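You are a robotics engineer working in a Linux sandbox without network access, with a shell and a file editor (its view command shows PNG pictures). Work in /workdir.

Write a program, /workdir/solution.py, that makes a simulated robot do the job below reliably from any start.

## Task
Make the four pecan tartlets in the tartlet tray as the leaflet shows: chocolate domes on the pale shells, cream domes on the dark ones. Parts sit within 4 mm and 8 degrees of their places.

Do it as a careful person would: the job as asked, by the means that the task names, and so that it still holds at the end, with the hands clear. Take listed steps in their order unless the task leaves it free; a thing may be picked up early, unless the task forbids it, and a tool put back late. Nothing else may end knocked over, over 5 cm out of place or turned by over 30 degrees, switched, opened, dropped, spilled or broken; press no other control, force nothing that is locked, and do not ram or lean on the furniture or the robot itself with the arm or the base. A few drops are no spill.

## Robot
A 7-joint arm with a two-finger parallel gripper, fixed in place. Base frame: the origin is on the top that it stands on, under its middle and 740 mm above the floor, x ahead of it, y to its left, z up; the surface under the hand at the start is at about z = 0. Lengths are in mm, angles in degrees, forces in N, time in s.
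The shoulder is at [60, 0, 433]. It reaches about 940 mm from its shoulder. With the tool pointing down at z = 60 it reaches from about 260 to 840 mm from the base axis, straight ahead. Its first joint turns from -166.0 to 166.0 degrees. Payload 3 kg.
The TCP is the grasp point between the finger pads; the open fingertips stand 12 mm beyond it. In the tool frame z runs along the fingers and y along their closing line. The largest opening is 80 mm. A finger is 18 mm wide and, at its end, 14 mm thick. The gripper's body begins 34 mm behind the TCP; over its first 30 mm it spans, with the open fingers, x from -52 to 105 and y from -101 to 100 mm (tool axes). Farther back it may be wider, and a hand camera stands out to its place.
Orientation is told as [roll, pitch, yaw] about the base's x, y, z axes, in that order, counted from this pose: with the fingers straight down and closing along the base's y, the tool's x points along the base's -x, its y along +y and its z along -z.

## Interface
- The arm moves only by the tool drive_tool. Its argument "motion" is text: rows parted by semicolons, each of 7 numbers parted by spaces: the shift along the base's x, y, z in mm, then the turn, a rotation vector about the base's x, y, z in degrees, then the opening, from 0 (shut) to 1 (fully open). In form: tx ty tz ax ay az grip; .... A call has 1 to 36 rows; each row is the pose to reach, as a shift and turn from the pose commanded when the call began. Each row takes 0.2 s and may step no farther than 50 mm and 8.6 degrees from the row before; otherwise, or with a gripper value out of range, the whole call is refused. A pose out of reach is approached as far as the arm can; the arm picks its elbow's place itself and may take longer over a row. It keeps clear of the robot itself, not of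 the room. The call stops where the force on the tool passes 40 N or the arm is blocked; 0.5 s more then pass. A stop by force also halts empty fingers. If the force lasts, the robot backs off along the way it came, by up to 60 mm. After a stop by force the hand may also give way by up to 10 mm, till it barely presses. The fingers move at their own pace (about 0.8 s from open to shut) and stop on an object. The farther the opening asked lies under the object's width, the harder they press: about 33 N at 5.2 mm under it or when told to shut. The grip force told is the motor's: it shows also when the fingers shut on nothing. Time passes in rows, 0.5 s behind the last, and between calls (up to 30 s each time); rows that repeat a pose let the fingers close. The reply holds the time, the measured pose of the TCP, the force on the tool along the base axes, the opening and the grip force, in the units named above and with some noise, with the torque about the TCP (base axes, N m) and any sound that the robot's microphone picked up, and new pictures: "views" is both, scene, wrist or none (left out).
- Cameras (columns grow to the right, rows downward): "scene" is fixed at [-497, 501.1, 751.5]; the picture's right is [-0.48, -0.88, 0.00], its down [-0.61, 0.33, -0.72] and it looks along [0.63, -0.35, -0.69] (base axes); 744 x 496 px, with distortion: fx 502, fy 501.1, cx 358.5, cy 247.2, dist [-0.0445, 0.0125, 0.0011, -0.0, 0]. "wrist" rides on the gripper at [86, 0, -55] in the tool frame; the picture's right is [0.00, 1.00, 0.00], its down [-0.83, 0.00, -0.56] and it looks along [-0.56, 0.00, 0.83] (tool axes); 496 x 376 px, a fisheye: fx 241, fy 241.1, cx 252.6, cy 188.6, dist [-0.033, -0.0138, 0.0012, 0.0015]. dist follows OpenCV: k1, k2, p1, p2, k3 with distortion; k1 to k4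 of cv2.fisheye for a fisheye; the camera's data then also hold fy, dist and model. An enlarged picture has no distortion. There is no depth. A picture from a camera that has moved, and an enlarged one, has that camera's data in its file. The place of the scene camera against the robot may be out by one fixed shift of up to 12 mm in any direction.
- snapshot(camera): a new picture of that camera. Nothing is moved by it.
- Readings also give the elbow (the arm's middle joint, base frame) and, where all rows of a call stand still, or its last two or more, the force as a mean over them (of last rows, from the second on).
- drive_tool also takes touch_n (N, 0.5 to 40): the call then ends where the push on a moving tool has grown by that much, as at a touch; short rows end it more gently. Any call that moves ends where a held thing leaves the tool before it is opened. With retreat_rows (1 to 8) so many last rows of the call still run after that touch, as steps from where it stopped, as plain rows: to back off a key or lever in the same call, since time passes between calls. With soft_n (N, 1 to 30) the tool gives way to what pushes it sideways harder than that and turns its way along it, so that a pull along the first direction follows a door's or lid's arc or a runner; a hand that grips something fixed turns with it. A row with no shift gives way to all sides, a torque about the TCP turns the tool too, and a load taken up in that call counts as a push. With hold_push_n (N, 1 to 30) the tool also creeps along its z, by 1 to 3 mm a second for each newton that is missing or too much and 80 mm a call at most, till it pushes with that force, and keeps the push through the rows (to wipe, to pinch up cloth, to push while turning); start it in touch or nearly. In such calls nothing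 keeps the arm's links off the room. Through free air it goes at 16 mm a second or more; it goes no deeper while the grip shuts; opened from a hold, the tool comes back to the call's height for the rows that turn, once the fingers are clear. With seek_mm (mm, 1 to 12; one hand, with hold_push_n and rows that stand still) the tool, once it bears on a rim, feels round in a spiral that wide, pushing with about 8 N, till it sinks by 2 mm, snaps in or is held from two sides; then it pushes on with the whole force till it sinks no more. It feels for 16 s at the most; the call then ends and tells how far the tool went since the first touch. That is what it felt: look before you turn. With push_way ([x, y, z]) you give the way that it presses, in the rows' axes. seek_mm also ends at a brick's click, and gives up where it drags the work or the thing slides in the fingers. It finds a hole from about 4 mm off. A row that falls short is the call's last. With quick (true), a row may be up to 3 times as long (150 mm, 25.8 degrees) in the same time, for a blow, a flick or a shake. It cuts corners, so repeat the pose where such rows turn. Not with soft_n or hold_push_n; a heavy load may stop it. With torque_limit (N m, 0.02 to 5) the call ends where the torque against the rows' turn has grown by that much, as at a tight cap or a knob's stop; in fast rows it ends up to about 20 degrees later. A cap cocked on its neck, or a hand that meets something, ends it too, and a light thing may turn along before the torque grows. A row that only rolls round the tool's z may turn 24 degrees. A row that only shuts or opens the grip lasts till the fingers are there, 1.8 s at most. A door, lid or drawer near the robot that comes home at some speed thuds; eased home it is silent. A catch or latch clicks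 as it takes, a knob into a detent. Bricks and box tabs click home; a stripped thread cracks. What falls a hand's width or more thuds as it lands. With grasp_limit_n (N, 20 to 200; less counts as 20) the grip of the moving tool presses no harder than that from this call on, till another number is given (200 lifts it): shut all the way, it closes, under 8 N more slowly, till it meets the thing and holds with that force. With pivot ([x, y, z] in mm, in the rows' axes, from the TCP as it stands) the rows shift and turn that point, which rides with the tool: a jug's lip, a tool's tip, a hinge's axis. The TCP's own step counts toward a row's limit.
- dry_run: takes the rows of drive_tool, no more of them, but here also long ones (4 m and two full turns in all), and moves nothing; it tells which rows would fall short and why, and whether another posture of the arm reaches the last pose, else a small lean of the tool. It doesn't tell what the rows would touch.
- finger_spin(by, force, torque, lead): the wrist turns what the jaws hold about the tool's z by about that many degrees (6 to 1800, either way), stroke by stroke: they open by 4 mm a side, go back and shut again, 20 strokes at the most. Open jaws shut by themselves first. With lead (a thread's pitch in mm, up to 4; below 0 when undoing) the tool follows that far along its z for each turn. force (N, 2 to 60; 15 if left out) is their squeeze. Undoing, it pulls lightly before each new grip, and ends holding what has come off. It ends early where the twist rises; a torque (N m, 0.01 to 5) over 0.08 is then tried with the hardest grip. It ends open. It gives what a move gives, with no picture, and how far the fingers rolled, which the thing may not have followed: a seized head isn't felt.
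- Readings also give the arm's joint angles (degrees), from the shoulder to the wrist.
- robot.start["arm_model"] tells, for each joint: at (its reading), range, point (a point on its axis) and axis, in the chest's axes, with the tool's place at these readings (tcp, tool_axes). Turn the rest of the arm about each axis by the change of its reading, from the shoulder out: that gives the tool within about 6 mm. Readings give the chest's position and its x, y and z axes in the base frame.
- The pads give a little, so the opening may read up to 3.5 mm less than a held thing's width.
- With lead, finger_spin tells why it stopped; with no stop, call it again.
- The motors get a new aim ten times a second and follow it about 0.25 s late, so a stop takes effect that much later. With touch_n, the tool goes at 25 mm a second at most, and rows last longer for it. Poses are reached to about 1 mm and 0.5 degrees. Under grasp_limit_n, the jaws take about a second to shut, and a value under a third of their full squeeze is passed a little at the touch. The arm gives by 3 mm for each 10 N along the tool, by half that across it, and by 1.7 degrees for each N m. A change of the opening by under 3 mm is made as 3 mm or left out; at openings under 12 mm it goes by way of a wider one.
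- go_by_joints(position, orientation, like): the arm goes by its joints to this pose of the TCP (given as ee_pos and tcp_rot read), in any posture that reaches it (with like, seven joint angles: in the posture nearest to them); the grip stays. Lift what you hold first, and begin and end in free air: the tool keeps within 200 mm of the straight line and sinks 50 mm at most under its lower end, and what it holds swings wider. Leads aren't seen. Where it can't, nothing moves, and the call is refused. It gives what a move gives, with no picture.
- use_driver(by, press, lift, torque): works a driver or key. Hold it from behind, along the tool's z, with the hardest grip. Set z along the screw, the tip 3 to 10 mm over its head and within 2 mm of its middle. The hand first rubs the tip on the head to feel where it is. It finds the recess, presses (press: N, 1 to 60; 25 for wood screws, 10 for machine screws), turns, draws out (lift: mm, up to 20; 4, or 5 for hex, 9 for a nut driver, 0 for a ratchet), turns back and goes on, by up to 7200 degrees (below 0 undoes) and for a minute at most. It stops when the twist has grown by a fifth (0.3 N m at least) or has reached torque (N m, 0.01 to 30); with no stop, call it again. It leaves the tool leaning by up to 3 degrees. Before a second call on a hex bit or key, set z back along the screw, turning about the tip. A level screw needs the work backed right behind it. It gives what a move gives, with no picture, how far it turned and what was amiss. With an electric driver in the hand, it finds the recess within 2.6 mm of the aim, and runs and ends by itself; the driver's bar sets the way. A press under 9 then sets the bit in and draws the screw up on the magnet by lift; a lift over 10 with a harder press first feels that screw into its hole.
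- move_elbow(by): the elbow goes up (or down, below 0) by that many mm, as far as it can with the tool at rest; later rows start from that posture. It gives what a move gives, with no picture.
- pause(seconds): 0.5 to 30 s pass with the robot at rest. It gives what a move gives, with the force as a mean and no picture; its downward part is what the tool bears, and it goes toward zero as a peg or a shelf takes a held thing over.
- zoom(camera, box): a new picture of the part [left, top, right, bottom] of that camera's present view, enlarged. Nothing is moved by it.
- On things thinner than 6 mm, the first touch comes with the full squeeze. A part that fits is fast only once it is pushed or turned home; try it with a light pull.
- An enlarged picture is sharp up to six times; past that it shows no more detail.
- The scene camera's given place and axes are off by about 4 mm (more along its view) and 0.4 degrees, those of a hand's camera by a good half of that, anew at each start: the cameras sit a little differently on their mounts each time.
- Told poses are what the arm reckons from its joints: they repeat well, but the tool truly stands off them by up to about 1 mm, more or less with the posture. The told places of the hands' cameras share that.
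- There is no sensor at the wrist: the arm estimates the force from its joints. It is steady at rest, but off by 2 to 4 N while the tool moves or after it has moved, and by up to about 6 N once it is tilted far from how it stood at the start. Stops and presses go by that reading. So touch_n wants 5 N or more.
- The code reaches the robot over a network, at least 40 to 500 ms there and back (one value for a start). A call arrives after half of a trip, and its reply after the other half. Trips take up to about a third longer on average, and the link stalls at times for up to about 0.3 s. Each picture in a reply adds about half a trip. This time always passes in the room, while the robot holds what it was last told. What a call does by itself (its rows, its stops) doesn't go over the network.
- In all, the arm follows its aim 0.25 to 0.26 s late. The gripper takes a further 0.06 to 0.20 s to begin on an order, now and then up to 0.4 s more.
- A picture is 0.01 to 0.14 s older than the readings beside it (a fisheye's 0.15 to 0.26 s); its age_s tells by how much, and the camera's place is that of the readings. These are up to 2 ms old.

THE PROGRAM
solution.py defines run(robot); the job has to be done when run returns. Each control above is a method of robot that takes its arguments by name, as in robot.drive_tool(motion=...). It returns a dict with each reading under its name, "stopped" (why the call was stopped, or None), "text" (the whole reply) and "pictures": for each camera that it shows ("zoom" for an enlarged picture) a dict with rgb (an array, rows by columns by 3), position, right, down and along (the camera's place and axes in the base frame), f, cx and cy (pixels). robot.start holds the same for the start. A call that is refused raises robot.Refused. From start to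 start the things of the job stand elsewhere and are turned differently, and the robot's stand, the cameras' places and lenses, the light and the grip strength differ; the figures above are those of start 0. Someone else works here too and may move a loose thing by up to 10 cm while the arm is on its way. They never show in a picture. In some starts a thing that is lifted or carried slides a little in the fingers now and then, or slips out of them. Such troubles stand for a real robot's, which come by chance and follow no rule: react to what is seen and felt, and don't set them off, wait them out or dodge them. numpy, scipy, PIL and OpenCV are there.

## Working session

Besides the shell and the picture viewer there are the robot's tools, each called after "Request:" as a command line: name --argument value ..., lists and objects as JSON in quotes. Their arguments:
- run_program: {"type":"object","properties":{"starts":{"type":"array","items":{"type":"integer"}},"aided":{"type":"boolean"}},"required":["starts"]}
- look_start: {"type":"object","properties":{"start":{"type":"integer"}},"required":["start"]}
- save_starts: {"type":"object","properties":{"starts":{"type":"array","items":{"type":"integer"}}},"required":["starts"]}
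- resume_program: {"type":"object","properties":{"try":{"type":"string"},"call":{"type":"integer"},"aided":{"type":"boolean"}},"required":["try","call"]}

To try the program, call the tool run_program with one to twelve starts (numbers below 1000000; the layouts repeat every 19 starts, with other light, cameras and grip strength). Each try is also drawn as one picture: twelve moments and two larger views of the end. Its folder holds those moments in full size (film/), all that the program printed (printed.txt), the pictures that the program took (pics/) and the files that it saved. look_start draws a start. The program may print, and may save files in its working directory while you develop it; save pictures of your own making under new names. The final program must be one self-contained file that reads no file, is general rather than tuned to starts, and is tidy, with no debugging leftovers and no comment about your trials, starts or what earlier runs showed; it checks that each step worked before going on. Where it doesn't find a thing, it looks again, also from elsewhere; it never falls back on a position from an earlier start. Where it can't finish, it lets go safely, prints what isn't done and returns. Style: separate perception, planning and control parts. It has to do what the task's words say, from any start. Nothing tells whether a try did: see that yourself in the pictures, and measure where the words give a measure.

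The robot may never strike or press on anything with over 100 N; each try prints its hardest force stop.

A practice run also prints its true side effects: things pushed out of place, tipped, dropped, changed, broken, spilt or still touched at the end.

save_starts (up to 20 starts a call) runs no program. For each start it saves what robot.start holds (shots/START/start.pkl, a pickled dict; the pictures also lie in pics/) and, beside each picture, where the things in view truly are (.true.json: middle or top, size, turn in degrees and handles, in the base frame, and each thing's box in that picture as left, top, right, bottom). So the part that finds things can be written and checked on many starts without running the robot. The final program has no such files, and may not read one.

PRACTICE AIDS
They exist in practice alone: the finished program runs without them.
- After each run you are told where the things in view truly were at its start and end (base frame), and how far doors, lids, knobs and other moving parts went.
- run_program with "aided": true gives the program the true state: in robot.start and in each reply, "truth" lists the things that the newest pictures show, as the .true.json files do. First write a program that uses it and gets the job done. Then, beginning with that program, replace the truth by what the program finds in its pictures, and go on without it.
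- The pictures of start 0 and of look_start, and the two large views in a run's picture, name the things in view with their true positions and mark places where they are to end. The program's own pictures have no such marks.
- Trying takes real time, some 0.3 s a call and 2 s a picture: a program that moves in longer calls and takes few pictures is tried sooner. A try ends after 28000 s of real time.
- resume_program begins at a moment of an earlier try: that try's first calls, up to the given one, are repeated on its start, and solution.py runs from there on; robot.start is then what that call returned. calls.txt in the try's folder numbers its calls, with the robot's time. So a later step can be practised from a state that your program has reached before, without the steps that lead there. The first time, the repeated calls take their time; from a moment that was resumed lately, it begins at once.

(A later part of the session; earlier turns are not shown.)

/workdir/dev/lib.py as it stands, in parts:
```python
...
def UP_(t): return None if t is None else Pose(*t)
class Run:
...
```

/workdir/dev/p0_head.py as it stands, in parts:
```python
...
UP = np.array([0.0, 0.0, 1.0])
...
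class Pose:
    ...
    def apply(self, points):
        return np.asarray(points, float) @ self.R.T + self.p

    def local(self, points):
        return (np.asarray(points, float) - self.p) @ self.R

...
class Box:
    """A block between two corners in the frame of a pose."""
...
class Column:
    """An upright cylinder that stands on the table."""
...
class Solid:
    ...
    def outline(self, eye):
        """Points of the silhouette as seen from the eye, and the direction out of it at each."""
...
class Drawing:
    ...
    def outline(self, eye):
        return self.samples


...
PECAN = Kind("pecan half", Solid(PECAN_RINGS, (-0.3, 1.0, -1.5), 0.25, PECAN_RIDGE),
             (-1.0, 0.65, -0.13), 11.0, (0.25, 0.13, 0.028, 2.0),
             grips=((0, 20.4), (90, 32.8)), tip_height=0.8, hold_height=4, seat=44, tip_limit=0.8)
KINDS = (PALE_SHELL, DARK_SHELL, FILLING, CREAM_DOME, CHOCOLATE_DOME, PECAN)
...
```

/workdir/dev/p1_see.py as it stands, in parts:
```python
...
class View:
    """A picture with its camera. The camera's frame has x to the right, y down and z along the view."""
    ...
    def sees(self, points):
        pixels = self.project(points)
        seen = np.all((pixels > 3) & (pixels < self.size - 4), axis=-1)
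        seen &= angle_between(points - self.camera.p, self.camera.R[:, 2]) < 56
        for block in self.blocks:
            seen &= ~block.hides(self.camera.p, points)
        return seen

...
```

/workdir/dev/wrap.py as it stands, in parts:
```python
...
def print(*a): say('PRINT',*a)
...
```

View /tmp/a.png

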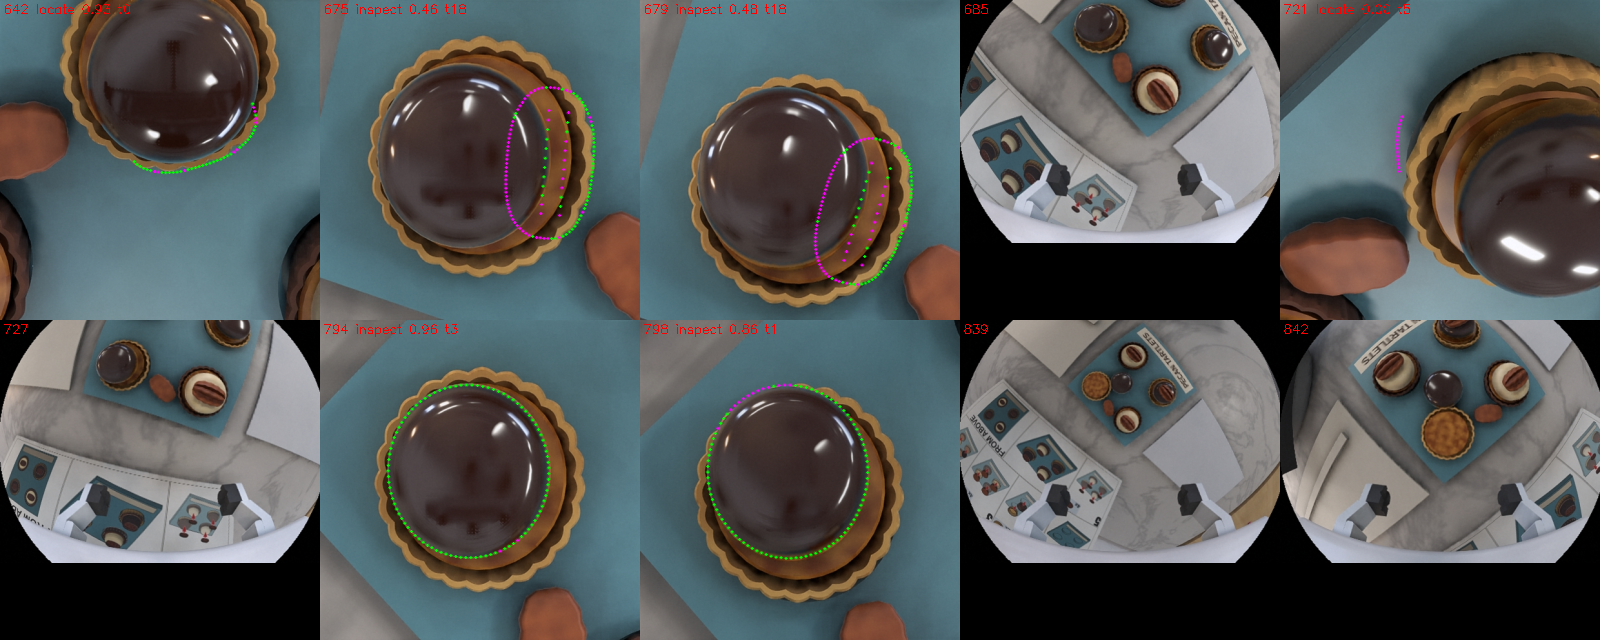

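```bash
cd /workdir/dev; python - <<'E'
from lib import *
K={k.name:k for k in KINDS};G={}
for d in sorted(sum([glob.glob('/workdir/runs/%s_*'%a) for a in ('029','031','032')],[])):
    R=Run(d)
    for f in R.fits:
        if f['who']=='watch_load' : continue
        kind=K[f['kind'][0]];t=f['truth'];p=UP_(f['pose'])
        good=t is not None and np.linalg.norm((p.apply(kind.shape.height/2*UP)-t['centre'])[:2])<3
        if t is None and kind is PECAN and f['support']>0.85 and 'start13' not in d: continue
        sh=[]
        for n in f['views']:
            e=R.V[n];v=View(dict(e['pic'],rgb=np.zeros((8,8,3),np.uint8)),UP_(e['mount']),[Box(-b[1],b[1],UP_(b[0])) if len(b)==2 else Column(*b) for b in e['blocks']]);v.size=2*v.centre+1
            sh.append(v.sees(p.apply(kind.shape.outline(p.local(v.camera.p))[0])).mean())
        G.setdefault((f['who'],min(len(f['views']),2),good),[]).append((f['support'],f['latest'],sh[0],sh[-1],d[-7:],f['views'][-1],kind.name[:5]))
for k,x in sorted(G.items()):
    a=np.array([r[:4] for r in x]);print(k,len(x),np.round(np.percentile(a,[0,1,5] if k[2] else [100,90,50],axis=0).T,2).tolist())
    print('    ',[(*np.round(r[:4],2).tolist(),*r[4:]) for r in sorted(x,key=lambda r:min(r[:2])*r[2]*(1 if k[2] else -1))[:4]])
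E
```

```text
('inspect', 1, False) 8 [[1.0, 1.0, 1.0], [1.0, 1.0, 1.0], [1.0, 1.0, 1.0], [1.0, 1.0, 1.0]]
     [(1.0, 1.0, 1.0, 1.0, 'start13', 582, 'pecan'), (1.0, 1.0, 1.0, 1.0, 'start13', 586, 'pecan'), (1.0, 1.0, 1.0, 1.0, 'start13', 802, 'pecan'), (1.0, 1.0, 1.0, 1.0, 'start13', 923, 'pecan')]
('inspect', 1, np.True_) 332 [[0.86, 0.93, 0.96], [0.86, 0.93, 0.96], [1.0, 1.0, 1.0], [1.0, 1.0, 1.0]]
     [(0.86, 0.86, 1.0, 1.0, 'start14', 836, 'cream'), (0.88, 0.88, 1.0, 1.0, 'start10', 109, 'pale '), (0.9, 0.9, 1.0, 1.0, '_start6', 109, 'pale '), (0.93, 0.93, 1.0, 1.0, 'start20', 176, 'dark ')]
('inspect', 2, False) 3 [[0.39, 0.38, 0.35], [0.48, 0.47, 0.42], [1.0, 1.0, 1.0], [1.0, 1.0, 1.0]]
     [(0.39, 0.48, 1.0, 1.0, 'start13', 679, 'pecan'), (0.35, 0.34, 1.0, 1.0, 'start14', 623, 'pecan'), (0.29, 0.42, 1.0, 1.0, 'start10', 688, 'pecan')]
('inspect', 2, np.True_) 8 [[0.91, 0.91, 0.93], [0.86, 0.87, 0.88], [1.0, 1.0, 1.0], [1.0, 1.0, 1.0]]
     [(0.91, 0.86, 1.0, 1.0, 'start13', 798, 'choco'), (0.96, 0.92, 1.0, 1.0, 'start17', 554, 'pecan'), (0.97, 1.0, 1.0, 1.0, '_start4', 805, 'pecan'), (0.99, 1.0, 1.0, 1.0, '_start5', 625, 'pecan')]
('locate', 1, False) 12 [[1.0, 0.97, 0.73], [1.0, 0.97, 0.73], [1.0, 1.0, 0.52], [1.0, 1.0, 0.52]]
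     [(0.81, 0.81, 0.7, 0.7, 'start13', 859, 'choco'), (0.52, 0.52, 1.0, 1.0, 'start13', 638, 'pecan'), (0.92, 0.92, 0.54, 0.54, 'start13', 874, 'choco'), (1.0, 1.0, 0.47, 0.47, 'start13', 893, 'choco')]
('locate', 1, np.True_) 328 [[0.53, 0.79, 0.91], [0.53, 0.79, 0.91], [0.48, 0.69, 1.0], [0.48, 0.69, 1.0]]
     [(0.98, 0.98, 0.48, 0.48, 'start13', 883, 'choco'), (0.53, 0.53, 1.0, 1.0, 'start13', 410, 'choco'), (0.91, 0.91, 0.59, 0.59, 'start13', 851, 'choco'), (0.9, 0.9, 0.65, 0.65, 'start13', 901, 'choco')]
('locate', 2, False) 10 [[0.83, 0.82, 0.64], [0.93, 0.78, 0.31], [1.0, 1.0, 1.0], [1.0, 1.0, 0.67]]
     [(0.83, 0.62, 1.0, 1.0, 'start14', 663, 'pecan'), (0.75, 0.56, 1.0, 0.52, 'start14', 665, 'pecan'), (0.62, 0.61, 0.58, 0.0, 'start13', 650, 'pecan'), (0.74, 0.77, 0.45, 0.0, 'start13', 652, 'pecan')]
('locate', 2, np.True_) 677 [[0.62, 0.78, 0.92], [0.64, 0.72, 0.85], [0.89, 1.0, 1.0], [0.0, 0.0, 0.0]]
     [(0.62, 0.7, 1.0, 0.1, 'start13', 413, 'choco'), (0.73, 0.64, 1.0, 0.41, 'start10', 383, 'choco'), (0.83, 0.66, 1.0, 0.48, 'start11', 423, 'choco'), (0.66, 0.72, 1.0, 0.0, 'start13', 416, 'choco')]
```

```bash
cd /workdir; wc -l dev/p*.py; ls runs | tail -20; cat dev/build.sh
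```

```text
  317 dev/p0_head.py
  379 dev/p1_see.py
  504 dev/p2_plan.py
  653 dev/p3_job.py
   20 dev/plate.py
 1873 total
028_start0
029_start10
029_start11
029_start12
029_start13
029_start14
029_start16
029_start17
029_start18
030_start16
031_start14
031_start16
031_start17
031_start20
031_start5
031_start7
032_start10
032_start13
032_start4
032_start6
#!/bin/bash
cd /workdir
if [ "$1" = final ]; then cat dev/p[0-3]_*.py > solution.py; else cat dev/p[0-3]_*.py dev/wrap.py $1 > solution.py; fi
python -m py_compile solution.py
```

```bash
cd /workdir; cat dev/p0_head.py
```

```text
"""Assemble four pecan tartlets in the tartlet tray, in the order of the leaflet.

Lengths are in mm, angles in degrees and forces in N, in the robot's base frame.
The parts of this file: models of the things, perception, planning, control, and the job.
"""
import copy
import itertools
from dataclasses import dataclass, field, replace

import cv2
import numpy as np
from scipy import ndimage
from scipy.linalg import block_diag
from scipy.optimize import least_squares
from scipy.spatial.transform import Rotation

# ----------------------------------------------------------------------------------------------
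# Geometry and models of the things
# ----------------------------------------------------------------------------------------------

UP = np.array([0.0, 0.0, 1.0])
TOOL_DOWN = np.diag([-1.0, 1.0, -1.0])


def unit(vectors):
    return vectors / np.maximum(np.linalg.norm(vectors, axis=-1, keepdims=True), 1e-9)


def turn(axes, angles):
    return Rotation.from_euler(axes, angles, degrees=True).as_matrix()


def angle_between(a, b):
    return np.degrees(np.arccos(np.clip(np.sum(unit(a) * unit(b), axis=-1), -1, 1)))


def circle(count):
    angles = np.arange(count) * 2 * np.pi / count
    return np.stack([np.cos(angles), np.sin(angles), np.zeros(count)], axis=1)


class Pose:
    """A rigid placement: origin p and axes R (as columns)."""

    def __init__(self, p=(0, 0, 0), R=None):
        self.p = np.array(p, float)
        self.R = np.eye(3) if R is None else np.array(R, float)

    def __matmul__(self, other):
        return Pose(self.apply(other.p), self.R @ other.R)

    def apply(self, points):
        return np.asarray(points, float) @ self.R.T + self.p

    def local(self, points):
        return (np.asarray(points, float) - self.p) @ self.R

    def inverse(self):
        return Pose(-self.p @ self.R, self.R.T)

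    def shifted(self, shift):
        return Pose(self.p + shift, self.R)

    def nudged(self, step):
        """The pose after a shift step[:3] and a turn step[3:] about its own origin."""
        return Pose(self.p + step[:3], Rotation.from_rotvec(step[3:], degrees=True).as_matrix() @ self.R)

    def step_to(self, other):
        return np.r_[other.p - self.p, Rotation.from_matrix(other.R @ self.R.T).as_rotvec(degrees=True)]

    def distance(self, other):
        return float(np.linalg.norm(other.p - self.p))

    def angle(self, other):
        return float(np.linalg.norm(self.step_to(other)[3:]))

    @property
    def tilt(self):
        return float(angle_between(self.R[:, 2], UP))

    @property
    def yaw(self):
        return float(np.degrees(np.arctan2(self.R[1, 0], self.R[0, 0])))


def upright(p, yaw=0.0):
    return Pose(p, turn("z", yaw))


class Box:
    """A block between two corners in the frame of a pose."""

    def __init__(self, low, high, pose=None):
        low, high = np.minimum(low, high), np.maximum(low, high)
        self.pose = (pose or Pose()) @ Pose((low + high) / 2)
        self.half = (high - low) / 2

    def distance(self, points):
        beyond = np.abs(self.pose.local(points)) - self.half
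        return np.linalg.norm(np.maximum(beyond, 0), axis=-1) + np.minimum(beyond.max(axis=-1), 0)

    def hides(self, eye, points):
        start = self.pose.local(eye)
        way = self.pose.local(points) - start
        way = np.where(np.abs(way) < 1e-6, 1e-6, way)
        a, b = (-self.half - start) / way, (self.half - start) / way
        enter, leave = np.minimum(a, b).max(axis=-1), np.maximum(a, b).min(axis=-1)
        return (enter < leave) & (enter < 1) & (leave > 0)


class Column:
    """An upright cylinder that stands on the table."""

    def __init__(self, centre, radius, top):
        self.centre, self.radius, self.top = np.array(centre[:2], float), radius, top

    def distance(self, points):
        side = np.linalg.norm(points[..., :2] - self.centre, axis=-1) - self.radius
        above = points[..., 2] - self.top
        return np.hypot(np.maximum(side, 0), np.maximum(above, 0)) + np.minimum(np.maximum(side, above), 0)

    def hides(self, eye, points):
        way = points - eye
        low = np.clip((self.top - eye[2]) / np.minimum(way[..., 2], -1e-6), 0, None)
        nearest = way[..., :2] @ (self.centre - eye[:2]) / np.maximum(np.sum(way[..., :2] ** 2, axis=-1), 1e-6)
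        share = np.clip(nearest, np.minimum(low, 1), 1)[..., None]
        return (low < 1) & (np.linalg.norm(eye[:2] + share * way[..., :2] - self.centre, axis=-1) < self.radius)


class Solid:
    """A convex part whose origin is the middle of its underside.

    It is given by round rings (radius, height) or by blunt ovals (half length, half width, height),
    and may bear marks on its top.
    """

    def __init__(self, rings, edge, bluntness=0.0, marks=None):
        self.marks = marks
        self.round = len(rings[0]) == 2
        self.radius = max(ring[0] for ring in rings)
        self.half_width = max(ring[-2] for ring in rings)
        self.height = rings[-1][-1]
        self.edge = np.array(edge, float)
        section = np.sign(circle(60)) * np.abs(circle(60)) ** (1 - bluntness)
        self.points = np.vstack([section * [ring[0], ring[-2], 0] + ring[-1] * UP for ring in rings])

    def with_edge(self, edge):
        other = copy.copy(self)
        other.edge = edge
        return other

    def outline(self, eye):
        """Points of the silhouette as seen from the eye, and the direction out of it at each."""
        along = unit(self.points.mean(axis=0) - eye)
        right = unit(np.cross(along, np.eye(3)[np.argmin(np.abs(along))]))
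        plane = np.array([right, np.cross(along, right)])
        rays = self.points - eye
        flat = rays @ plane.T / (rays @ along)[:, None]
        hull = cv2.convexHull(np.float32(flat * 1000), returnPoints=False)[:, 0]
        hull = np.r_[hull, hull[0]]
        length = np.r_[0, np.cumsum(np.linalg.norm(np.diff(flat[hull], axis=0), axis=1))]
        at = np.linspace(0, length[-1], 96, endpoint=False)
        points = np.stack([np.interp(at, length, column) for column in self.points[hull].T], axis=1)
        tangents = np.roll(points, -1, axis=0) - np.roll(points, 1, axis=0)
        out = unit(np.cross(tangents, points - eye))
        out *= np.sign(np.sum(out * (points - self.points.mean(axis=0)), axis=1))[:, None]
        silhouette = points, tangents, out, np.tile(self.edge, (len(points), 1))
        if self.marks and angle_between(-along, UP) < 50:
            return [np.concatenate(pair) for pair in zip(silhouette, self.marks)]
        return silhouette


class Drawing:
    """Flat convex patches, each given by its corners and by how its colour differs from that around it."""

    def __init__(self, patches, spacing):
        rows = []
        for corners, edge in patches:
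            corners = np.array(corners, float)
            for a, b in zip(corners, np.roll(corners, -1, axis=0)):
                out = unit(np.cross(b - a, UP))
                out *= np.sign(out @ (a - corners.mean(axis=0)))
                shares = np.linspace(0, 1, int(np.linalg.norm(b - a) / spacing) + 2)[1:-1]
                rows += [(a + share * (b - a), b - a, out, edge) for share in shares]
        self.samples = [np.array(column, float) for column in zip(*rows)]

    def outline(self, eye):
        return self.samples


def rectangle(left, right, near, far, z=0.0):
    return [(left, near, z), (right, near, z), (right, far, z), (left, far, z)]


# Colours are (log brightness, log red over blue, log green over magenta). An edge is told by weights
# on the colour just inside less the colour just outside.
TRAY_HALF = (90.0, 101.0)
TRAY_TOP = 15.0
TRAY_COLOUR = (-0.55, -0.5, 0.15)
WELLS = ((-45, 56), (45, 56), (-45, -34), (45, -34))


class TrayShape(Drawing):
    """The tray's top: its rim, its wells and its label, which lies along the side at -y."""

    def __init__(self):
        x, y = TRAY_HALF
        super().__init__([(rectangle(-x, x, -y, y, TRAY_TOP), (0, -1.5, 2.0)),
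                          (rectangle(-80.4, 80.4, -96.5, -73.7, TRAY_TOP), (0.5, 1.0, -1.0))]
                         + [((*well, TRAY_TOP) + 27.5 * circle(26), (-1.0, 0, 0)) for well in WELLS], spacing=6)

    def outline(self, eye):
        """Without the stretches of the rim where a side of the tray shows."""
        points, _, out, _ = self.samples
        on_rim = np.any(np.abs(points[:, :2]) > np.array(TRAY_HALF) - 0.1, axis=1)
        clear = ~on_rim | (np.sum(out * (eye - points), axis=1) < 0)
        return [column[clear] for column in self.samples]


@dataclass(frozen=True, eq=False)
class Kind:
    name: str
    shape: Solid
    colour: tuple       # against the table
    patch: float        # radius of the patch of that colour
    spread: tuple       # of the colour and of that radius, from view to view
    grips: tuple        # (turn of the closing line from the part's y, width between the pads)
    tip_height: float   # of the fingertips over the part's underside
    hold_height: float  # of the line where the pads bear
    seat: float         # height of the underside in the finished tartlet
    tip_limit: float    # how far over the seat the fingertips have to stay


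SHELL_RINGS = [(23.3, 0), (28.1, 18), (28.1, 19)]
FILLING_RINGS = [(20.3, 0), (23.8, 13.5), (22.6, 15)]
DOME_RINGS = [(20.4, 0), (21.1, 1), (21.1, 9), (20.7, 11), (20.3, 13), (19, 15), (17.6, 16.5), (13, 18)]
GLOSSY_DOME_RINGS = [(radius - 0.4, height) for radius, height in DOME_RINGS]  # its rim mirrors the backdrop
PECAN_RINGS = [(13.8, 7.7, 0), (15.7, 9.7, 2), (16.3, 10, 4.5), (14.5, 9.5, 7), (11.3, 5.3, 9), (8.8, 2.4, 10)]
PECAN_RIDGE = [np.array(column, float) for column in zip(*(
    ((x, 2.3 * side, 7.3), (1, 0, 0), (0, side, 0), (0.6, 0, 0)) for x in range(-11, 12, 2) for side in (-1, 1)))]

SHELL = dict(grips=((0, 57),), tip_height=10.5, hold_height=18, seat=7.5, tip_limit=9)
DOME = dict(grips=((0, 42),), tip_height=3.5, hold_height=8, seat=26, tip_limit=2)
PALE_SHELL = Kind("pale shell", Solid(SHELL_RINGS, (0, 1.0, 0)),
                  (-0.39, 0.76, 0.10), 29.5, (0.28, 0.13, 0.025, 2.0), **SHELL)
DARK_SHELL = Kind("dark shell", Solid(SHELL_RINGS, (-0.4, 1.0, -1.5)),
                  (-1.22, 0.43, -0.09), 28.0, (0.25, 0.11, 0.025, 2.0), **SHELL)
FILLING = Kind("filling disc", Solid(FILLING_RINGS, (0, 1.0, 0)),
               (-0.48, 0.92, 0.06), 24.5, (0.25, 0.19, 0.04, 2.0),
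               grips=((0, 47.3),), tip_height=10, hold_height=14, seat=11.5, tip_limit=16)
CREAM_DOME = Kind("cream dome", Solid(DOME_RINGS, (0.3, 3.0, 3.0)),
                  (0.17, 0.20, 0.04), 19.6, (0.2, 0.055, 0.02, 2.2), **DOME)
CHOCOLATE_DOME = Kind("chocolate dome", Solid(GLOSSY_DOME_RINGS, (-0.8, 0, -2.0)),
                      (-1.0, 0.15, -0.08), 17.0, (0.22, 0.07, 0.02, 3.2), **DOME)
PECAN = Kind("pecan half", Solid(PECAN_RINGS, (-0.3, 1.0, -1.5), 0.25, PECAN_RIDGE),
             (-1.0, 0.65, -0.13), 11.0, (0.25, 0.13, 0.028, 2.0),
             grips=((0, 20.4), (90, 32.8)), tip_height=0.8, hold_height=4, seat=44, tip_limit=0.8)
KINDS = (PALE_SHELL, DARK_SHELL, FILLING, CREAM_DOME, CHOCOLATE_DOME, PECAN)

# The leaflet's tartlets, from the bottom up, by their wells in the tray's frame; pecans lie along its x.
DARK_TARTLET = (DARK_SHELL, FILLING, CREAM_DOME, PECAN)
PALE_TARTLET = (PALE_SHELL, FILLING, CHOCOLATE_DOME, PECAN)
RECIPE = dict(zip(WELLS, (DARK_TARTLET, PALE_TARTLET, PALE_TARTLET, DARK_TARTLET)))

TRAY = TrayShape()
BOARD_TOP = 6.0
RAIL_TOP = 14.0
RAIL_LENGTH = 300.0  # it bears the pecans, evenly spaced

# The leaflet's frame lies on its sheet, in the middle of the lower edge, with y up the sheet.
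LEAFLET_SLOPE = 60.0
LEAFLET_PANELS = (rectangle(80, 172, 16, 124),
                  [(-93, 42, 0), (7, 24, 0), (46, 108, 0), (-53, 125, 0)],
                  [(-194, 180, 0), (-125, 166, 0), (-103, 226, 0), (-171, 234, 0)])
LEAFLET = Drawing([(panel, (-0.3, -1.0, 1.0)) for panel in LEAFLET_PANELS], spacing=8)

# The robot's own stand: plate, pedestal, first link and post.
ARM_AXIS = np.array([60.0, 0.0, 0.0])
STAND = (Box((-200, -131, 70), (147.5, 216, 100)), Column((0, 0), 105, 70),
         Column(ARM_AXIS, 64, 480), Column((-160, 172), 32, 1500))
SELF_GUARD = Column(ARM_AXIS, 91, 200)  # where the robot will not take its hand


@dataclass(eq=False)
class Part:
    kind: Kind
    pose: Pose
    doubtful: bool = False
    face_down: bool = False
    setbacks: list = field(default_factory=list)  # the tool's poses where a step with this part failed

    @property
    def middle(self):
        return self.pose.apply(self.kind.shape.height / 2 * UP)

    def column(self, wider=0.0, lower=0.0):
        top = self.pose.apply(self.kind.shape.points)[:, 2].max()
        return Column(self.middle, self.kind.shape.radius + wider, top - lower)


def leaflet_blocks(pose):
    foot = upright(pose.p, pose.yaw)
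    return [Box((-214, -2, -8), (214, 310, 4), pose), Box((-160, 70, 0), (160, 195, 110), foot)]


def azimuth(point):
    return np.degrees(np.arctan2(point[..., 1] - ARM_AXIS[1], point[..., 0] - ARM_AXIS[0]))


def reach(point):
    return np.linalg.norm((point - ARM_AXIS)[..., :2], axis=-1)


def around_arm(radius, angle, z):
    return ARM_AXIS + turn("z", angle) @ [radius, 0, z]
```

```bash
cd /workdir; cat dev/p1_see.py
```

```text
# ----------------------------------------------------------------------------------------------
# Perception
# ----------------------------------------------------------------------------------------------

def hand_blocks(tool, opening):
    """What the hand hides from its own camera."""
    blocks = [Box((-40, -110, -100), (27, 110, -30), tool)]
    for side in (-1, 1):
        inner = side * (opening / 2 - 1.5)
        blocks.append(Box((-11, inner, -8), (11, inner + side * 19, 13.5), tool))
        blocks.append(Box((-13, inner + side * 3, -40), (13, inner + side * 31, -5), tool))
    return blocks


class View:
    """A picture with its camera. The camera's frame has x to the right, y down and z along the view."""

    def __init__(self, picture, mount, blocks):
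        self.told = Pose(picture["position"], np.transpose([picture[key] for key in ("right", "down", "along")]))
        self.camera = self.told @ mount
        self.blocks = list(blocks)
        self.play = 0.004  # how far the view may be off, as a share of the distance
        self.focal = np.array([picture["f"], picture.get("fy", picture["f"])], float)
        self.centre = np.array([picture["cx"], picture["cy"]], float)
        self.fisheye = picture["dist"] if picture.get("model") == "fisheye" else None
        self.size = np.array(picture["rgb"].shape[1::-1])
        red, green, blue = cv2.split(np.log(cv2.GaussianBlur(np.float32(picture["rgb"]), (0, 0), 0.7) + 8))
        self.colours = cv2.merge([(red + green + blue) / 3, red - blue, green - (red + blue) / 2])

    def _bent(self, angle):
        return 1 + sum(k * angle ** (2 * n + 2) for n, k in enumerate(self.fisheye))

    def project(self, points, camera=None):
        local = (camera or self.camera).local(points)
        if self.fisheye is None:
            scale = 1 / np.maximum(local[..., 2], 1.0)
        else:
            off_axis = np.maximum(np.hypot(local[..., 0], local[..., 1]), 1e-6)
            angle = np.minimum(np.arctan2(off_axis, local[..., 2]), 1.5)
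            scale = angle * self._bent(angle) / off_axis
        return local[..., :2] * scale[..., None] * self.focal + self.centre

    def on_plane(self, pixel, z):
        """Where the ray through a pixel meets the level z."""
        flat = (np.asarray(pixel, float) - self.centre) / self.focal
        if self.fisheye is not None:
            angle = bent = np.linalg.norm(flat)
            for _ in range(10):
                angle = bent / self._bent(angle)
            flat = unit(flat) * np.tan(min(angle, 1.5))
        ray = self.camera.R @ np.r_[flat, 1]
        return self.camera.p + ray * (z - self.camera.p[2]) / min(ray[2], -1e-3)

    def sees(self, points):
        pixels = self.project(points)
        seen = np.all((pixels > 3) & (pixels < self.size - 4), axis=-1)
        seen &= angle_between(points - self.camera.p, self.camera.R[:, 2]) < 56
        for block in self.blocks:
            seen &= ~block.hides(self.camera.p, points)
        return seen

    def sample(self, pixels):
        """Colours at a two-dimensional array of pixel places."""
        return cv2.remap(self.colours, np.float32(pixels), None, cv2.INTER_LINEAR, borderMode=cv2.BORDER_REPLICATE)


class Edges:
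    """The picture's edges that lie nearest to the outline of a shape at a pose."""

    STEPS = 24

    def __init__(self, view, shape, pose, span):
        points, tangents, out, weights = shape.outline(pose.local(view.camera.p))
        seen = view.sees(pose.apply(points))
        self.view, self.points, self.share = view, points[seen], seen.mean()
        self.count = int(seen.sum())
        if not self.count:
            return
        pixels = view.project(pose.apply(self.points))
        along = unit(view.project(pose.apply(self.points + 0.1 * unit(tangents[seen]))) - pixels)
        self.normals = along[:, ::-1] * [1, -1]
        outward = view.project(pose.apply(self.points + 0.1 * out[seen])) - pixels
        self.normals *= np.sign(np.sum(self.normals * outward, axis=1))[:, None]
        self.pixels_per_mm = view.focal[0] / np.linalg.norm(pose.apply(self.points) - view.camera.p, axis=1)
        step = np.maximum(1.4 * span * self.pixels_per_mm / self.STEPS, 0.35)
        ticks = np.arange(-self.STEPS, self.STEPS + 1)
        lines = pixels[:, None] + (ticks * step[:, None])[..., None] * self.normals[:, None]
        profile = np.mean([view.sample(lines + side * (along * step[:, None])[:, None]) for side in (-3, 0, 3)], axis=0)
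        fall = -ndimage.gaussian_filter1d(profile, 2.0, axis=1, order=1, mode="nearest") * 5.0
        score = np.einsum("ntc,nc->nt", fall, weights[seen])
        score = np.maximum(score, 0) + 0.25 * np.abs(fall[..., 0])
        best = np.clip(np.argmax(score * np.exp(-0.5 * (ticks / (0.7 * self.STEPS)) ** 2), axis=1), 1, 2 * self.STEPS - 1)
        before, peak, after = (score[np.arange(self.count), best + k] for k in (-1, 0, 1))
        fine = np.clip(0.5 * (before - after) / np.minimum(before - 2 * peak + after, -1e-6), -1, 1)
        self.found = pixels + ((ticks[best] + fine) * step)[:, None] * self.normals
        self.strength = np.clip((peak - 0.03) / 0.12, 0, 1)
        self.blur = np.maximum(0.25, 0.5 / self.pixels_per_mm)

    def offsets(self, pose):
        """How far, in mm, the found edges lie outside the outline at this pose."""
        pixels = self.view.project(pose.apply(self.points))
        return np.sum((self.found - pixels) * self.normals, axis=1) / self.pixels_per_mm

    def equations(self, pose, bloom, span):
        """The offsets and how they change with the pose and the bloom, weighted so that stray edges count little."""
        offsets = self.offsets(pose)
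        slopes = [(self.offsets(pose.nudged(step)) - offsets) / 0.01 for step in 0.01 * np.eye(6)]
        width = np.maximum(0.25 * span, 1.5 * self.blur)
        trust = np.sqrt(self.strength) / (1 + ((offsets - bloom) / width) ** 2) / np.hypot(self.blur, 0.1 * span) / 3
        return (offsets - bloom) * trust, np.stack([*slopes, -np.ones(self.count)], axis=1) * trust[:, None]

    def agreeing(self, pose, bloom):
        return (np.abs(self.offsets(pose) - bloom) < 0.3 + 2 * self.blur) & (self.strength > 0.2)


@dataclass
class Fit:
    pose: Pose
    support: float = 0.0  # share of the visible outline that was found in the pictures
    latest: float = 0.0   # the same for the last view that shows any of it
    share: float = 0.0    # share of the outline that the best view shows


def fit_pose(views, shape, guess, leeway, axes=np.eye(3), spans=(6, 6, 4, 4, 2.5, 2.5, 1.5, 1.5, 1.5)):
    """Fit a shape's outline to the views. Leeway tells how far it may be from the guess (shift and turn, in some axes).

    Each view may show the thing slightly askew (a shift) and bloomed (all edges too far out).
    """
    pose, flaws = guess, np.zeros((len(views), 4))
    slack = np.ravel([view.camera.distance(guess) * np.array([view.play] * 3 + [0.0015]) for view in views])
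    firmness = block_diag(axes.T, axes.T, np.eye(len(slack))) / np.r_[leeway, slack][:, None]
    for span in spans:
        edges = {i: Edges(view, shape, pose.shifted(flaws[i, :3]), span) for i, view in enumerate(views)}
        edges = {i: found for i, found in edges.items() if found.count > 5}
        if not edges:
            return Fit(guess)
        for _ in range(2):
            rows, wanted = [firmness], [-firmness @ np.r_[guess.step_to(pose), flaws.ravel()]]
            for i, found in edges.items():
                offsets, slopes = found.equations(pose.shifted(flaws[i, :3]), flaws[i, 3], span)
                rows.append(np.hstack([slopes[:, :6], np.kron(np.eye(len(views))[i], slopes[:, [0, 1, 2, 6]])]))
                wanted.append(-offsets)
            step = np.linalg.lstsq(np.vstack(rows), np.concatenate(wanted), rcond=None)[0]
            pose, flaws = pose.nudged(step[:6]), flaws + step[6:].reshape(-1, 4)
    agreeing = [found.agreeing(pose.shifted(flaws[i, :3]), flaws[i, 3]) for i, found in edges.items()]
    return Fit(pose, np.concatenate(agreeing).mean(), agreeing[-1].mean(), max(found.share for found in edges.values()))


ON_TABLE = np.array([30, 30, 0.05, 0.02, 0.02, 20])


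def sweep(view, shape, guess, span):
    """The level shifts and turns of a shape at which its outline meets the most edges, each at another place."""
    ticks = np.arange(-span, span + 1, 2.0)
    shifts = np.stack(np.meshgrid(ticks, ticks, [0]), axis=-1).reshape(-1, 1, 3)
    found = []
    for yaw in (0,) if shape.round else range(0, 180, 15):
        pose = upright(guess.p, guess.yaw + yaw)
        points, _, out, weights = shape.outline(pose.local(view.camera.p))
        inner, outer = (view.sample(view.project(pose.apply(points + side * out) + shifts)) for side in (-2, 2))
        scores = np.clip(np.sum((inner - outer) * weights, axis=-1), 0, 0.25).mean(axis=1)
        found += [(scores[index], pose.shifted(shifts[index, 0])) for index in np.argsort(-scores)[:12]]
    poses = []
    for _, pose in sorted(found, key=lambda entry: -entry[0]):
        if all(pose.distance(other) > 5 or pose.angle(other) > 20 for other in poses):
            poses.append(pose)
    return poses[:3]


def fit_part(views, shape, guess, shift, tilt):
    """Fit a part that should lie within about that shift and tilt of the guess, but may have moved or tipped more."""
    leeway = np.array([shift, shift, shift, tilt, tilt, 0.01 if shape.round else 15])
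    best = fit_pose(views, shape, guess, leeway)
    if best.support < 0.8:
        steps = [np.zeros(6), np.r_[-6 * UP, 0, 0, 0]] + [np.r_[0, 0, 0, way] for way in 18 * circle(4)]
        swept = sweep(views[-1], shape, guess, 10 + 2 * shift)
        starts = [start.nudged(step) for start in (guess, swept[0]) for step in steps] + swept[1:]
        other = max((fit_pose(views, shape, start, leeway) for start in starts[1:]), key=lambda fit: fit.support)
        if other.support > best.support + 0.1:
            return other
    return best


def fit_load(view, shape, guess, tool):
    """Fit a part between the pads, which let it slide and turn only a little."""
    middle = Pose(guess.apply(shape.height / 2 * UP), tool.R)

    def attempt(move):
        fit = fit_pose([view], shape, middle @ move @ middle.inverse() @ guess, np.array([1.5, 0.5, 1.5, 3, 4, 3]), tool.R)
        return fit if fit.pose.distance(guess) < 9 and fit.pose.angle(guess) < 22 else Fit(guess)

    held = attempt(Pose())
    if held.support > 0.9:
        return held
    moves = [Pose((x, 0, z)) for x, z in ((-4, 0), (4, 0), (0, 4), (-4, 4), (4, 4))]
    moves += [Pose().nudged(np.r_[0, 0, 0, way @ tool.R]) for way in 16 * circle(8)]
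    other = max(map(attempt, moves), key=lambda fit: fit.support)
    return other if other.support > max(held.support + 0.15, 0.7) else held


def markings(view, shape, pose):
    """The fine light and shade within a part's outline, at fixed points of the part."""
    middle = shape.height / 2 * UP
    points = pose.apply(middle + np.linspace(0.15, 0.75, 7)[:, None, None] * (shape.points - middle))
    scale = view.focal[0] / view.camera.distance(pose)
    fine, broad = (cv2.GaussianBlur(view.colours[..., 0], (0, 0), blur * scale) for blur in (0.4, 1.2))
    return cv2.remap(fine - broad, np.float32(view.project(points)), None, cv2.INTER_LINEAR).ravel()


def lies_face_down(views, pose):
    """Whether a pecan shows its smooth side instead of its grooves; None if no view is from over it."""
    grid = pose.apply(np.stack(np.meshgrid(np.arange(-9, 10), np.arange(-6, 6.1, 0.5), [8.0]), axis=-1)[:, :, 0])
    reliefs = [np.abs(np.diff(view.sample(view.project(grid))[..., 0].mean(axis=1))).sum() for view in views
               if angle_between(view.camera.p - pose.p, pose.R[:, 2]) < 45 and view.sees(grid).all()]
    return max(reliefs) < 0.55 if reliefs else None


def shape_against(kind, backdrop):
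    """A kind's shape with the edges that it has on a backdrop of this colour, which it shades."""
    contrast = np.subtract(kind.colour, backdrop) + [0.5, 0, 0]
    return kind.shape.with_edge(unit(contrast * [0.5, 1, 2]))


def find_mount(views, tray):
    """The camera's true place against its told one: that for which the views agree on one level tray.

    None if they do not agree.
    """
    corners = rectangle(-TRAY_HALF[0], TRAY_HALF[0], -TRAY_HALF[1], TRAY_HALF[1], TRAY_TOP)
    fits = [fit_pose([view], TRAY, tray, np.array([8, 8, 8, 1, 1, 2]), spans=(9, 6, 4, 3, 2, 1.5)) for view in views]
    sightings = [(view.told, view.camera.local(fit.pose.apply(corners))) for view, fit in zip(views, fits)
                 if fit.support > 0.75 and fit.share > 0.5]
    if len(sightings) < 3:
        return None

    def misfits(guess):
        mount, places = Pose().nudged(guess[:6]), upright([*guess[6:8], 0], guess[8]).apply(corners)
        errors = [(told @ mount).apply(points) - places for told, points in sightings]
        return np.r_[guess[:3] / 8, guess[3:6] / 0.6, np.ravel(errors)]

    best = least_squares(misfits, np.r_[np.zeros(6), tray.p[:2], tray.yaw])
    return Pose().nudged(best.x[:6]) if np.abs(best.fun[6:]).max() < 2 else None


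def table_colour(views):
    """The colour of the table and the boards, which fill the brighter half of the views."""
    colours = np.concatenate([view.colours[20:240:4, 60:-60:4].reshape(-1, 3) for view in views])
    return np.median(colours[colours[:, 0] > np.percentile(colours[:, 0], 60)], axis=0)


def is_teal(colours, table):
    return (colours[..., 1] < table[1] - 0.17) & (colours[..., 2] > table[2] + 0.05)


class Plan:
    """A view redrawn as seen from straight above, for things at one level."""

    def __init__(self, view, z, centre, half, cell):
        ticks = np.arange(-half, half, cell)
        self.points = np.stack(np.meshgrid(centre[0] + ticks, centre[1] + ticks, [z]), axis=-1)[:, :, 0]
        self.colours = view.sample(view.project(self.points))
        coarse = np.uint8(view.sees(self.points[2::4, 2::4]))
        self.seen = cv2.resize(coarse, self.points.shape[:2], interpolation=cv2.INTER_NEAREST) > 0


def find_leaflet(views, table):
    """The leaflet's pose, from its teal pictures; None if it is not in the views."""
    points, _, out, _ = LEAFLET.samples
    probes = np.concatenate([points[::2] - 7 * out[::2], points[::2] + 7 * out[::2]])
    signs = np.repeat([1.0, -1.0], len(probes) // 2)
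    middles = [np.mean(panel, axis=0) for panel in LEAFLET_PANELS[:2]]
    slopes = [turn("xz", [LEAFLET_SLOPE, yaw]) for yaw in range(0, 360, 4)]
    guesses = []
    for view in views:
        mask = cv2.morphologyEx(np.uint8(is_teal(view.colours, table)), cv2.MORPH_CLOSE, np.ones((3, 3)))
        _, _, stats, centres = cv2.connectedComponentsWithStats(mask)
        for index in np.argsort(-stats[1:, cv2.CC_STAT_AREA])[:4] + 1:
            for middle in middles:
                spot = view.on_plane(centres[index], (slopes[0] @ middle)[2])
                guesses += [Pose(spot - R @ middle, R) for R in slopes]
    if not guesses:
        return None
    places = np.array([guess.apply(probes) for guess in guesses])
    scores = sum((is_teal(view.sample(view.project(places)), table) & view.sees(places)) @ signs for view in views)
    fits = [fit_pose(views, LEAFLET, guesses[index], ON_TABLE, spans=(14, 10, 7, 5, 4))
            for index in np.argsort(-scores)[:3]]
    best = max(fits, key=lambda fit: fit.support)
    return best.pose if best.support > 0.35 else None


def find_tray(views, table):
    """The tray's pose, with the label telling which way round it lies; None if it is not in the views."""
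    cell = 4
    plans = [Plan(view, TRAY_TOP, ARM_AXIS, 880, cell) for view in views]
    teal = sum(plan.seen & is_teal(plan.colours, table) for plan in plans)
    mask = np.uint8(teal > 0.5 * sum(plan.seen for plan in plans))
    contours, _ = cv2.findContours(cv2.morphologyEx(mask, cv2.MORPH_OPEN, np.ones((2, 2))),
                                   cv2.RETR_EXTERNAL, cv2.CHAIN_APPROX_SIMPLE)
    if not contours:
        return None
    centre, _, yaw = cv2.minAreaRect(max(contours, key=lambda contour: cv2.contourArea(cv2.convexHull(contour))))
    middle = np.r_[plans[0].points[0, 0, :2] + np.array(centre) * cell, 0]
    fits = [fit_pose(views, TRAY, upright(middle, yaw + quarter), ON_TABLE, spans=(16, 12, 8, 6, 4, 3))
            for quarter in (0, 90, 180, 270)]
    best = max(fits, key=lambda fit: fit.support)
    return upright([*best.pose.p[:2], 0], best.pose.yaw) if best.support > 0.6 and best.share > 0.6 else None


@dataclass
class Spot:
    """A patch in one view that may be a part."""
    place: np.ndarray
    yaw: float
    misfits: np.ndarray  # for each kind
    weight: float


def find_spots(view, table, centre, half, known=()):
    """Patches of a part's size that are warmer or darker than what they lie on, apart from some known blocks."""
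    cell = 2
    plan = Plan(view, 15.0, centre, half, cell)
    teal = is_teal(plan.colours, table)
    plain = np.where((plan.seen & ~teal)[..., None], plan.colours - table, 0)
    levels = np.array([60, 200, 200])
    ground = cv2.medianBlur(np.uint8(np.clip(plain[1::3, 1::3] * levels + 128, 0, 255)), 27)
    ground = (cv2.resize(np.float32(ground), plain.shape[:2]) - 128) / levels
    contrast = plain - ground
    darkness = np.maximum(-contrast[..., 0], 0)
    mask = (contrast[..., 1] > 0.12 + 0.25 * darkness) | (darkness - 6 * contrast[..., 2] > 0.75)
    mask = ndimage.binary_fill_holes(cv2.morphologyEx(np.uint8(mask), cv2.MORPH_CLOSE, np.ones((3, 3))))
    for block in known:
        mask[mask] = ~block.hides(view.camera.p, plan.points[mask])
    depth = cv2.distanceTransform(np.uint8(mask), cv2.DIST_L2, cv2.DIST_MASK_PRECISE) * cell
    smooth = cv2.GaussianBlur(depth, (0, 0), 2)
    peaks = (smooth == ndimage.maximum_filter(smooth, 21)) & (depth > 6) & (depth < 36) & (ground[..., 0] > -0.45)
    spots, span = [], 28
    for row, column in np.argwhere(peaks[span:-span, span:-span]) + span:
        window = np.s_[row - span:row + span + 1, column - span:column + span + 1]
        offsets = (plan.points[window] - plan.points[row, column])[..., :2]
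        away = np.linalg.norm(offsets, axis=-1)
        radius = depth[window][away < 5].max()
        ring = (away > radius + 12) & (away < radius + 19)
        if not plan.seen[window][away < radius + 4].all() or mask[window][ring].mean() > 0.45:
            continue
        colour = np.median(contrast[window][away < 0.75 * radius], axis=0)
        body = offsets[mask[window] & (away < max(radius + 3, 21))]
        long_way = np.linalg.eigh(np.cov(body.T))[1][:, 1]
        misfits = [np.sum((np.r_[colour - kind.colour, radius - kind.patch] / kind.spread) ** 2) for kind in KINDS]
        place = plan.points[row, column] + np.r_[body.mean(axis=0), 0]
        sight = view.camera.p - place
        if min(misfits) < 18:
            spots.append(Spot(place, np.degrees(np.arctan2(long_way[1], long_way[0])), np.array(misfits),
                              (sight[2] / (sight @ sight)) ** 3))
    return spots


def find_parts(views, table, centre, half, known=()):
    """The parts in a square of the table on which the views agree."""
    groups = []
    spots = [spot for view in views for spot in find_spots(view, table, centre, half, known)]
    for spot in sorted(spots, key=lambda spot: -spot.weight):
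        group = next((g for g in groups if np.linalg.norm(g[0].place - spot.place) < 22), None)
        if group is None:
            groups.append([spot])
        else:
            group.append(spot)
    parts = []
    for group in groups:
        weights = [spot.weight for spot in group]
        place = np.average([spot.place for spot in group], axis=0, weights=weights)
        misfits = np.average([spot.misfits for spot in group], axis=0, weights=weights)
        kind = KINDS[np.argmin(misfits)]
        witnesses = sum(view.sees(place + 40 * circle(8)).all() for view in views)
        if 2 * len(group) >= witnesses:
            foot = RAIL_TOP if kind is PECAN else BOARD_TOP / 2
            parts.append(Part(kind, upright([*place[:2], foot], group[0].yaw), doubtful=misfits.min() > 9))
    return parts
```

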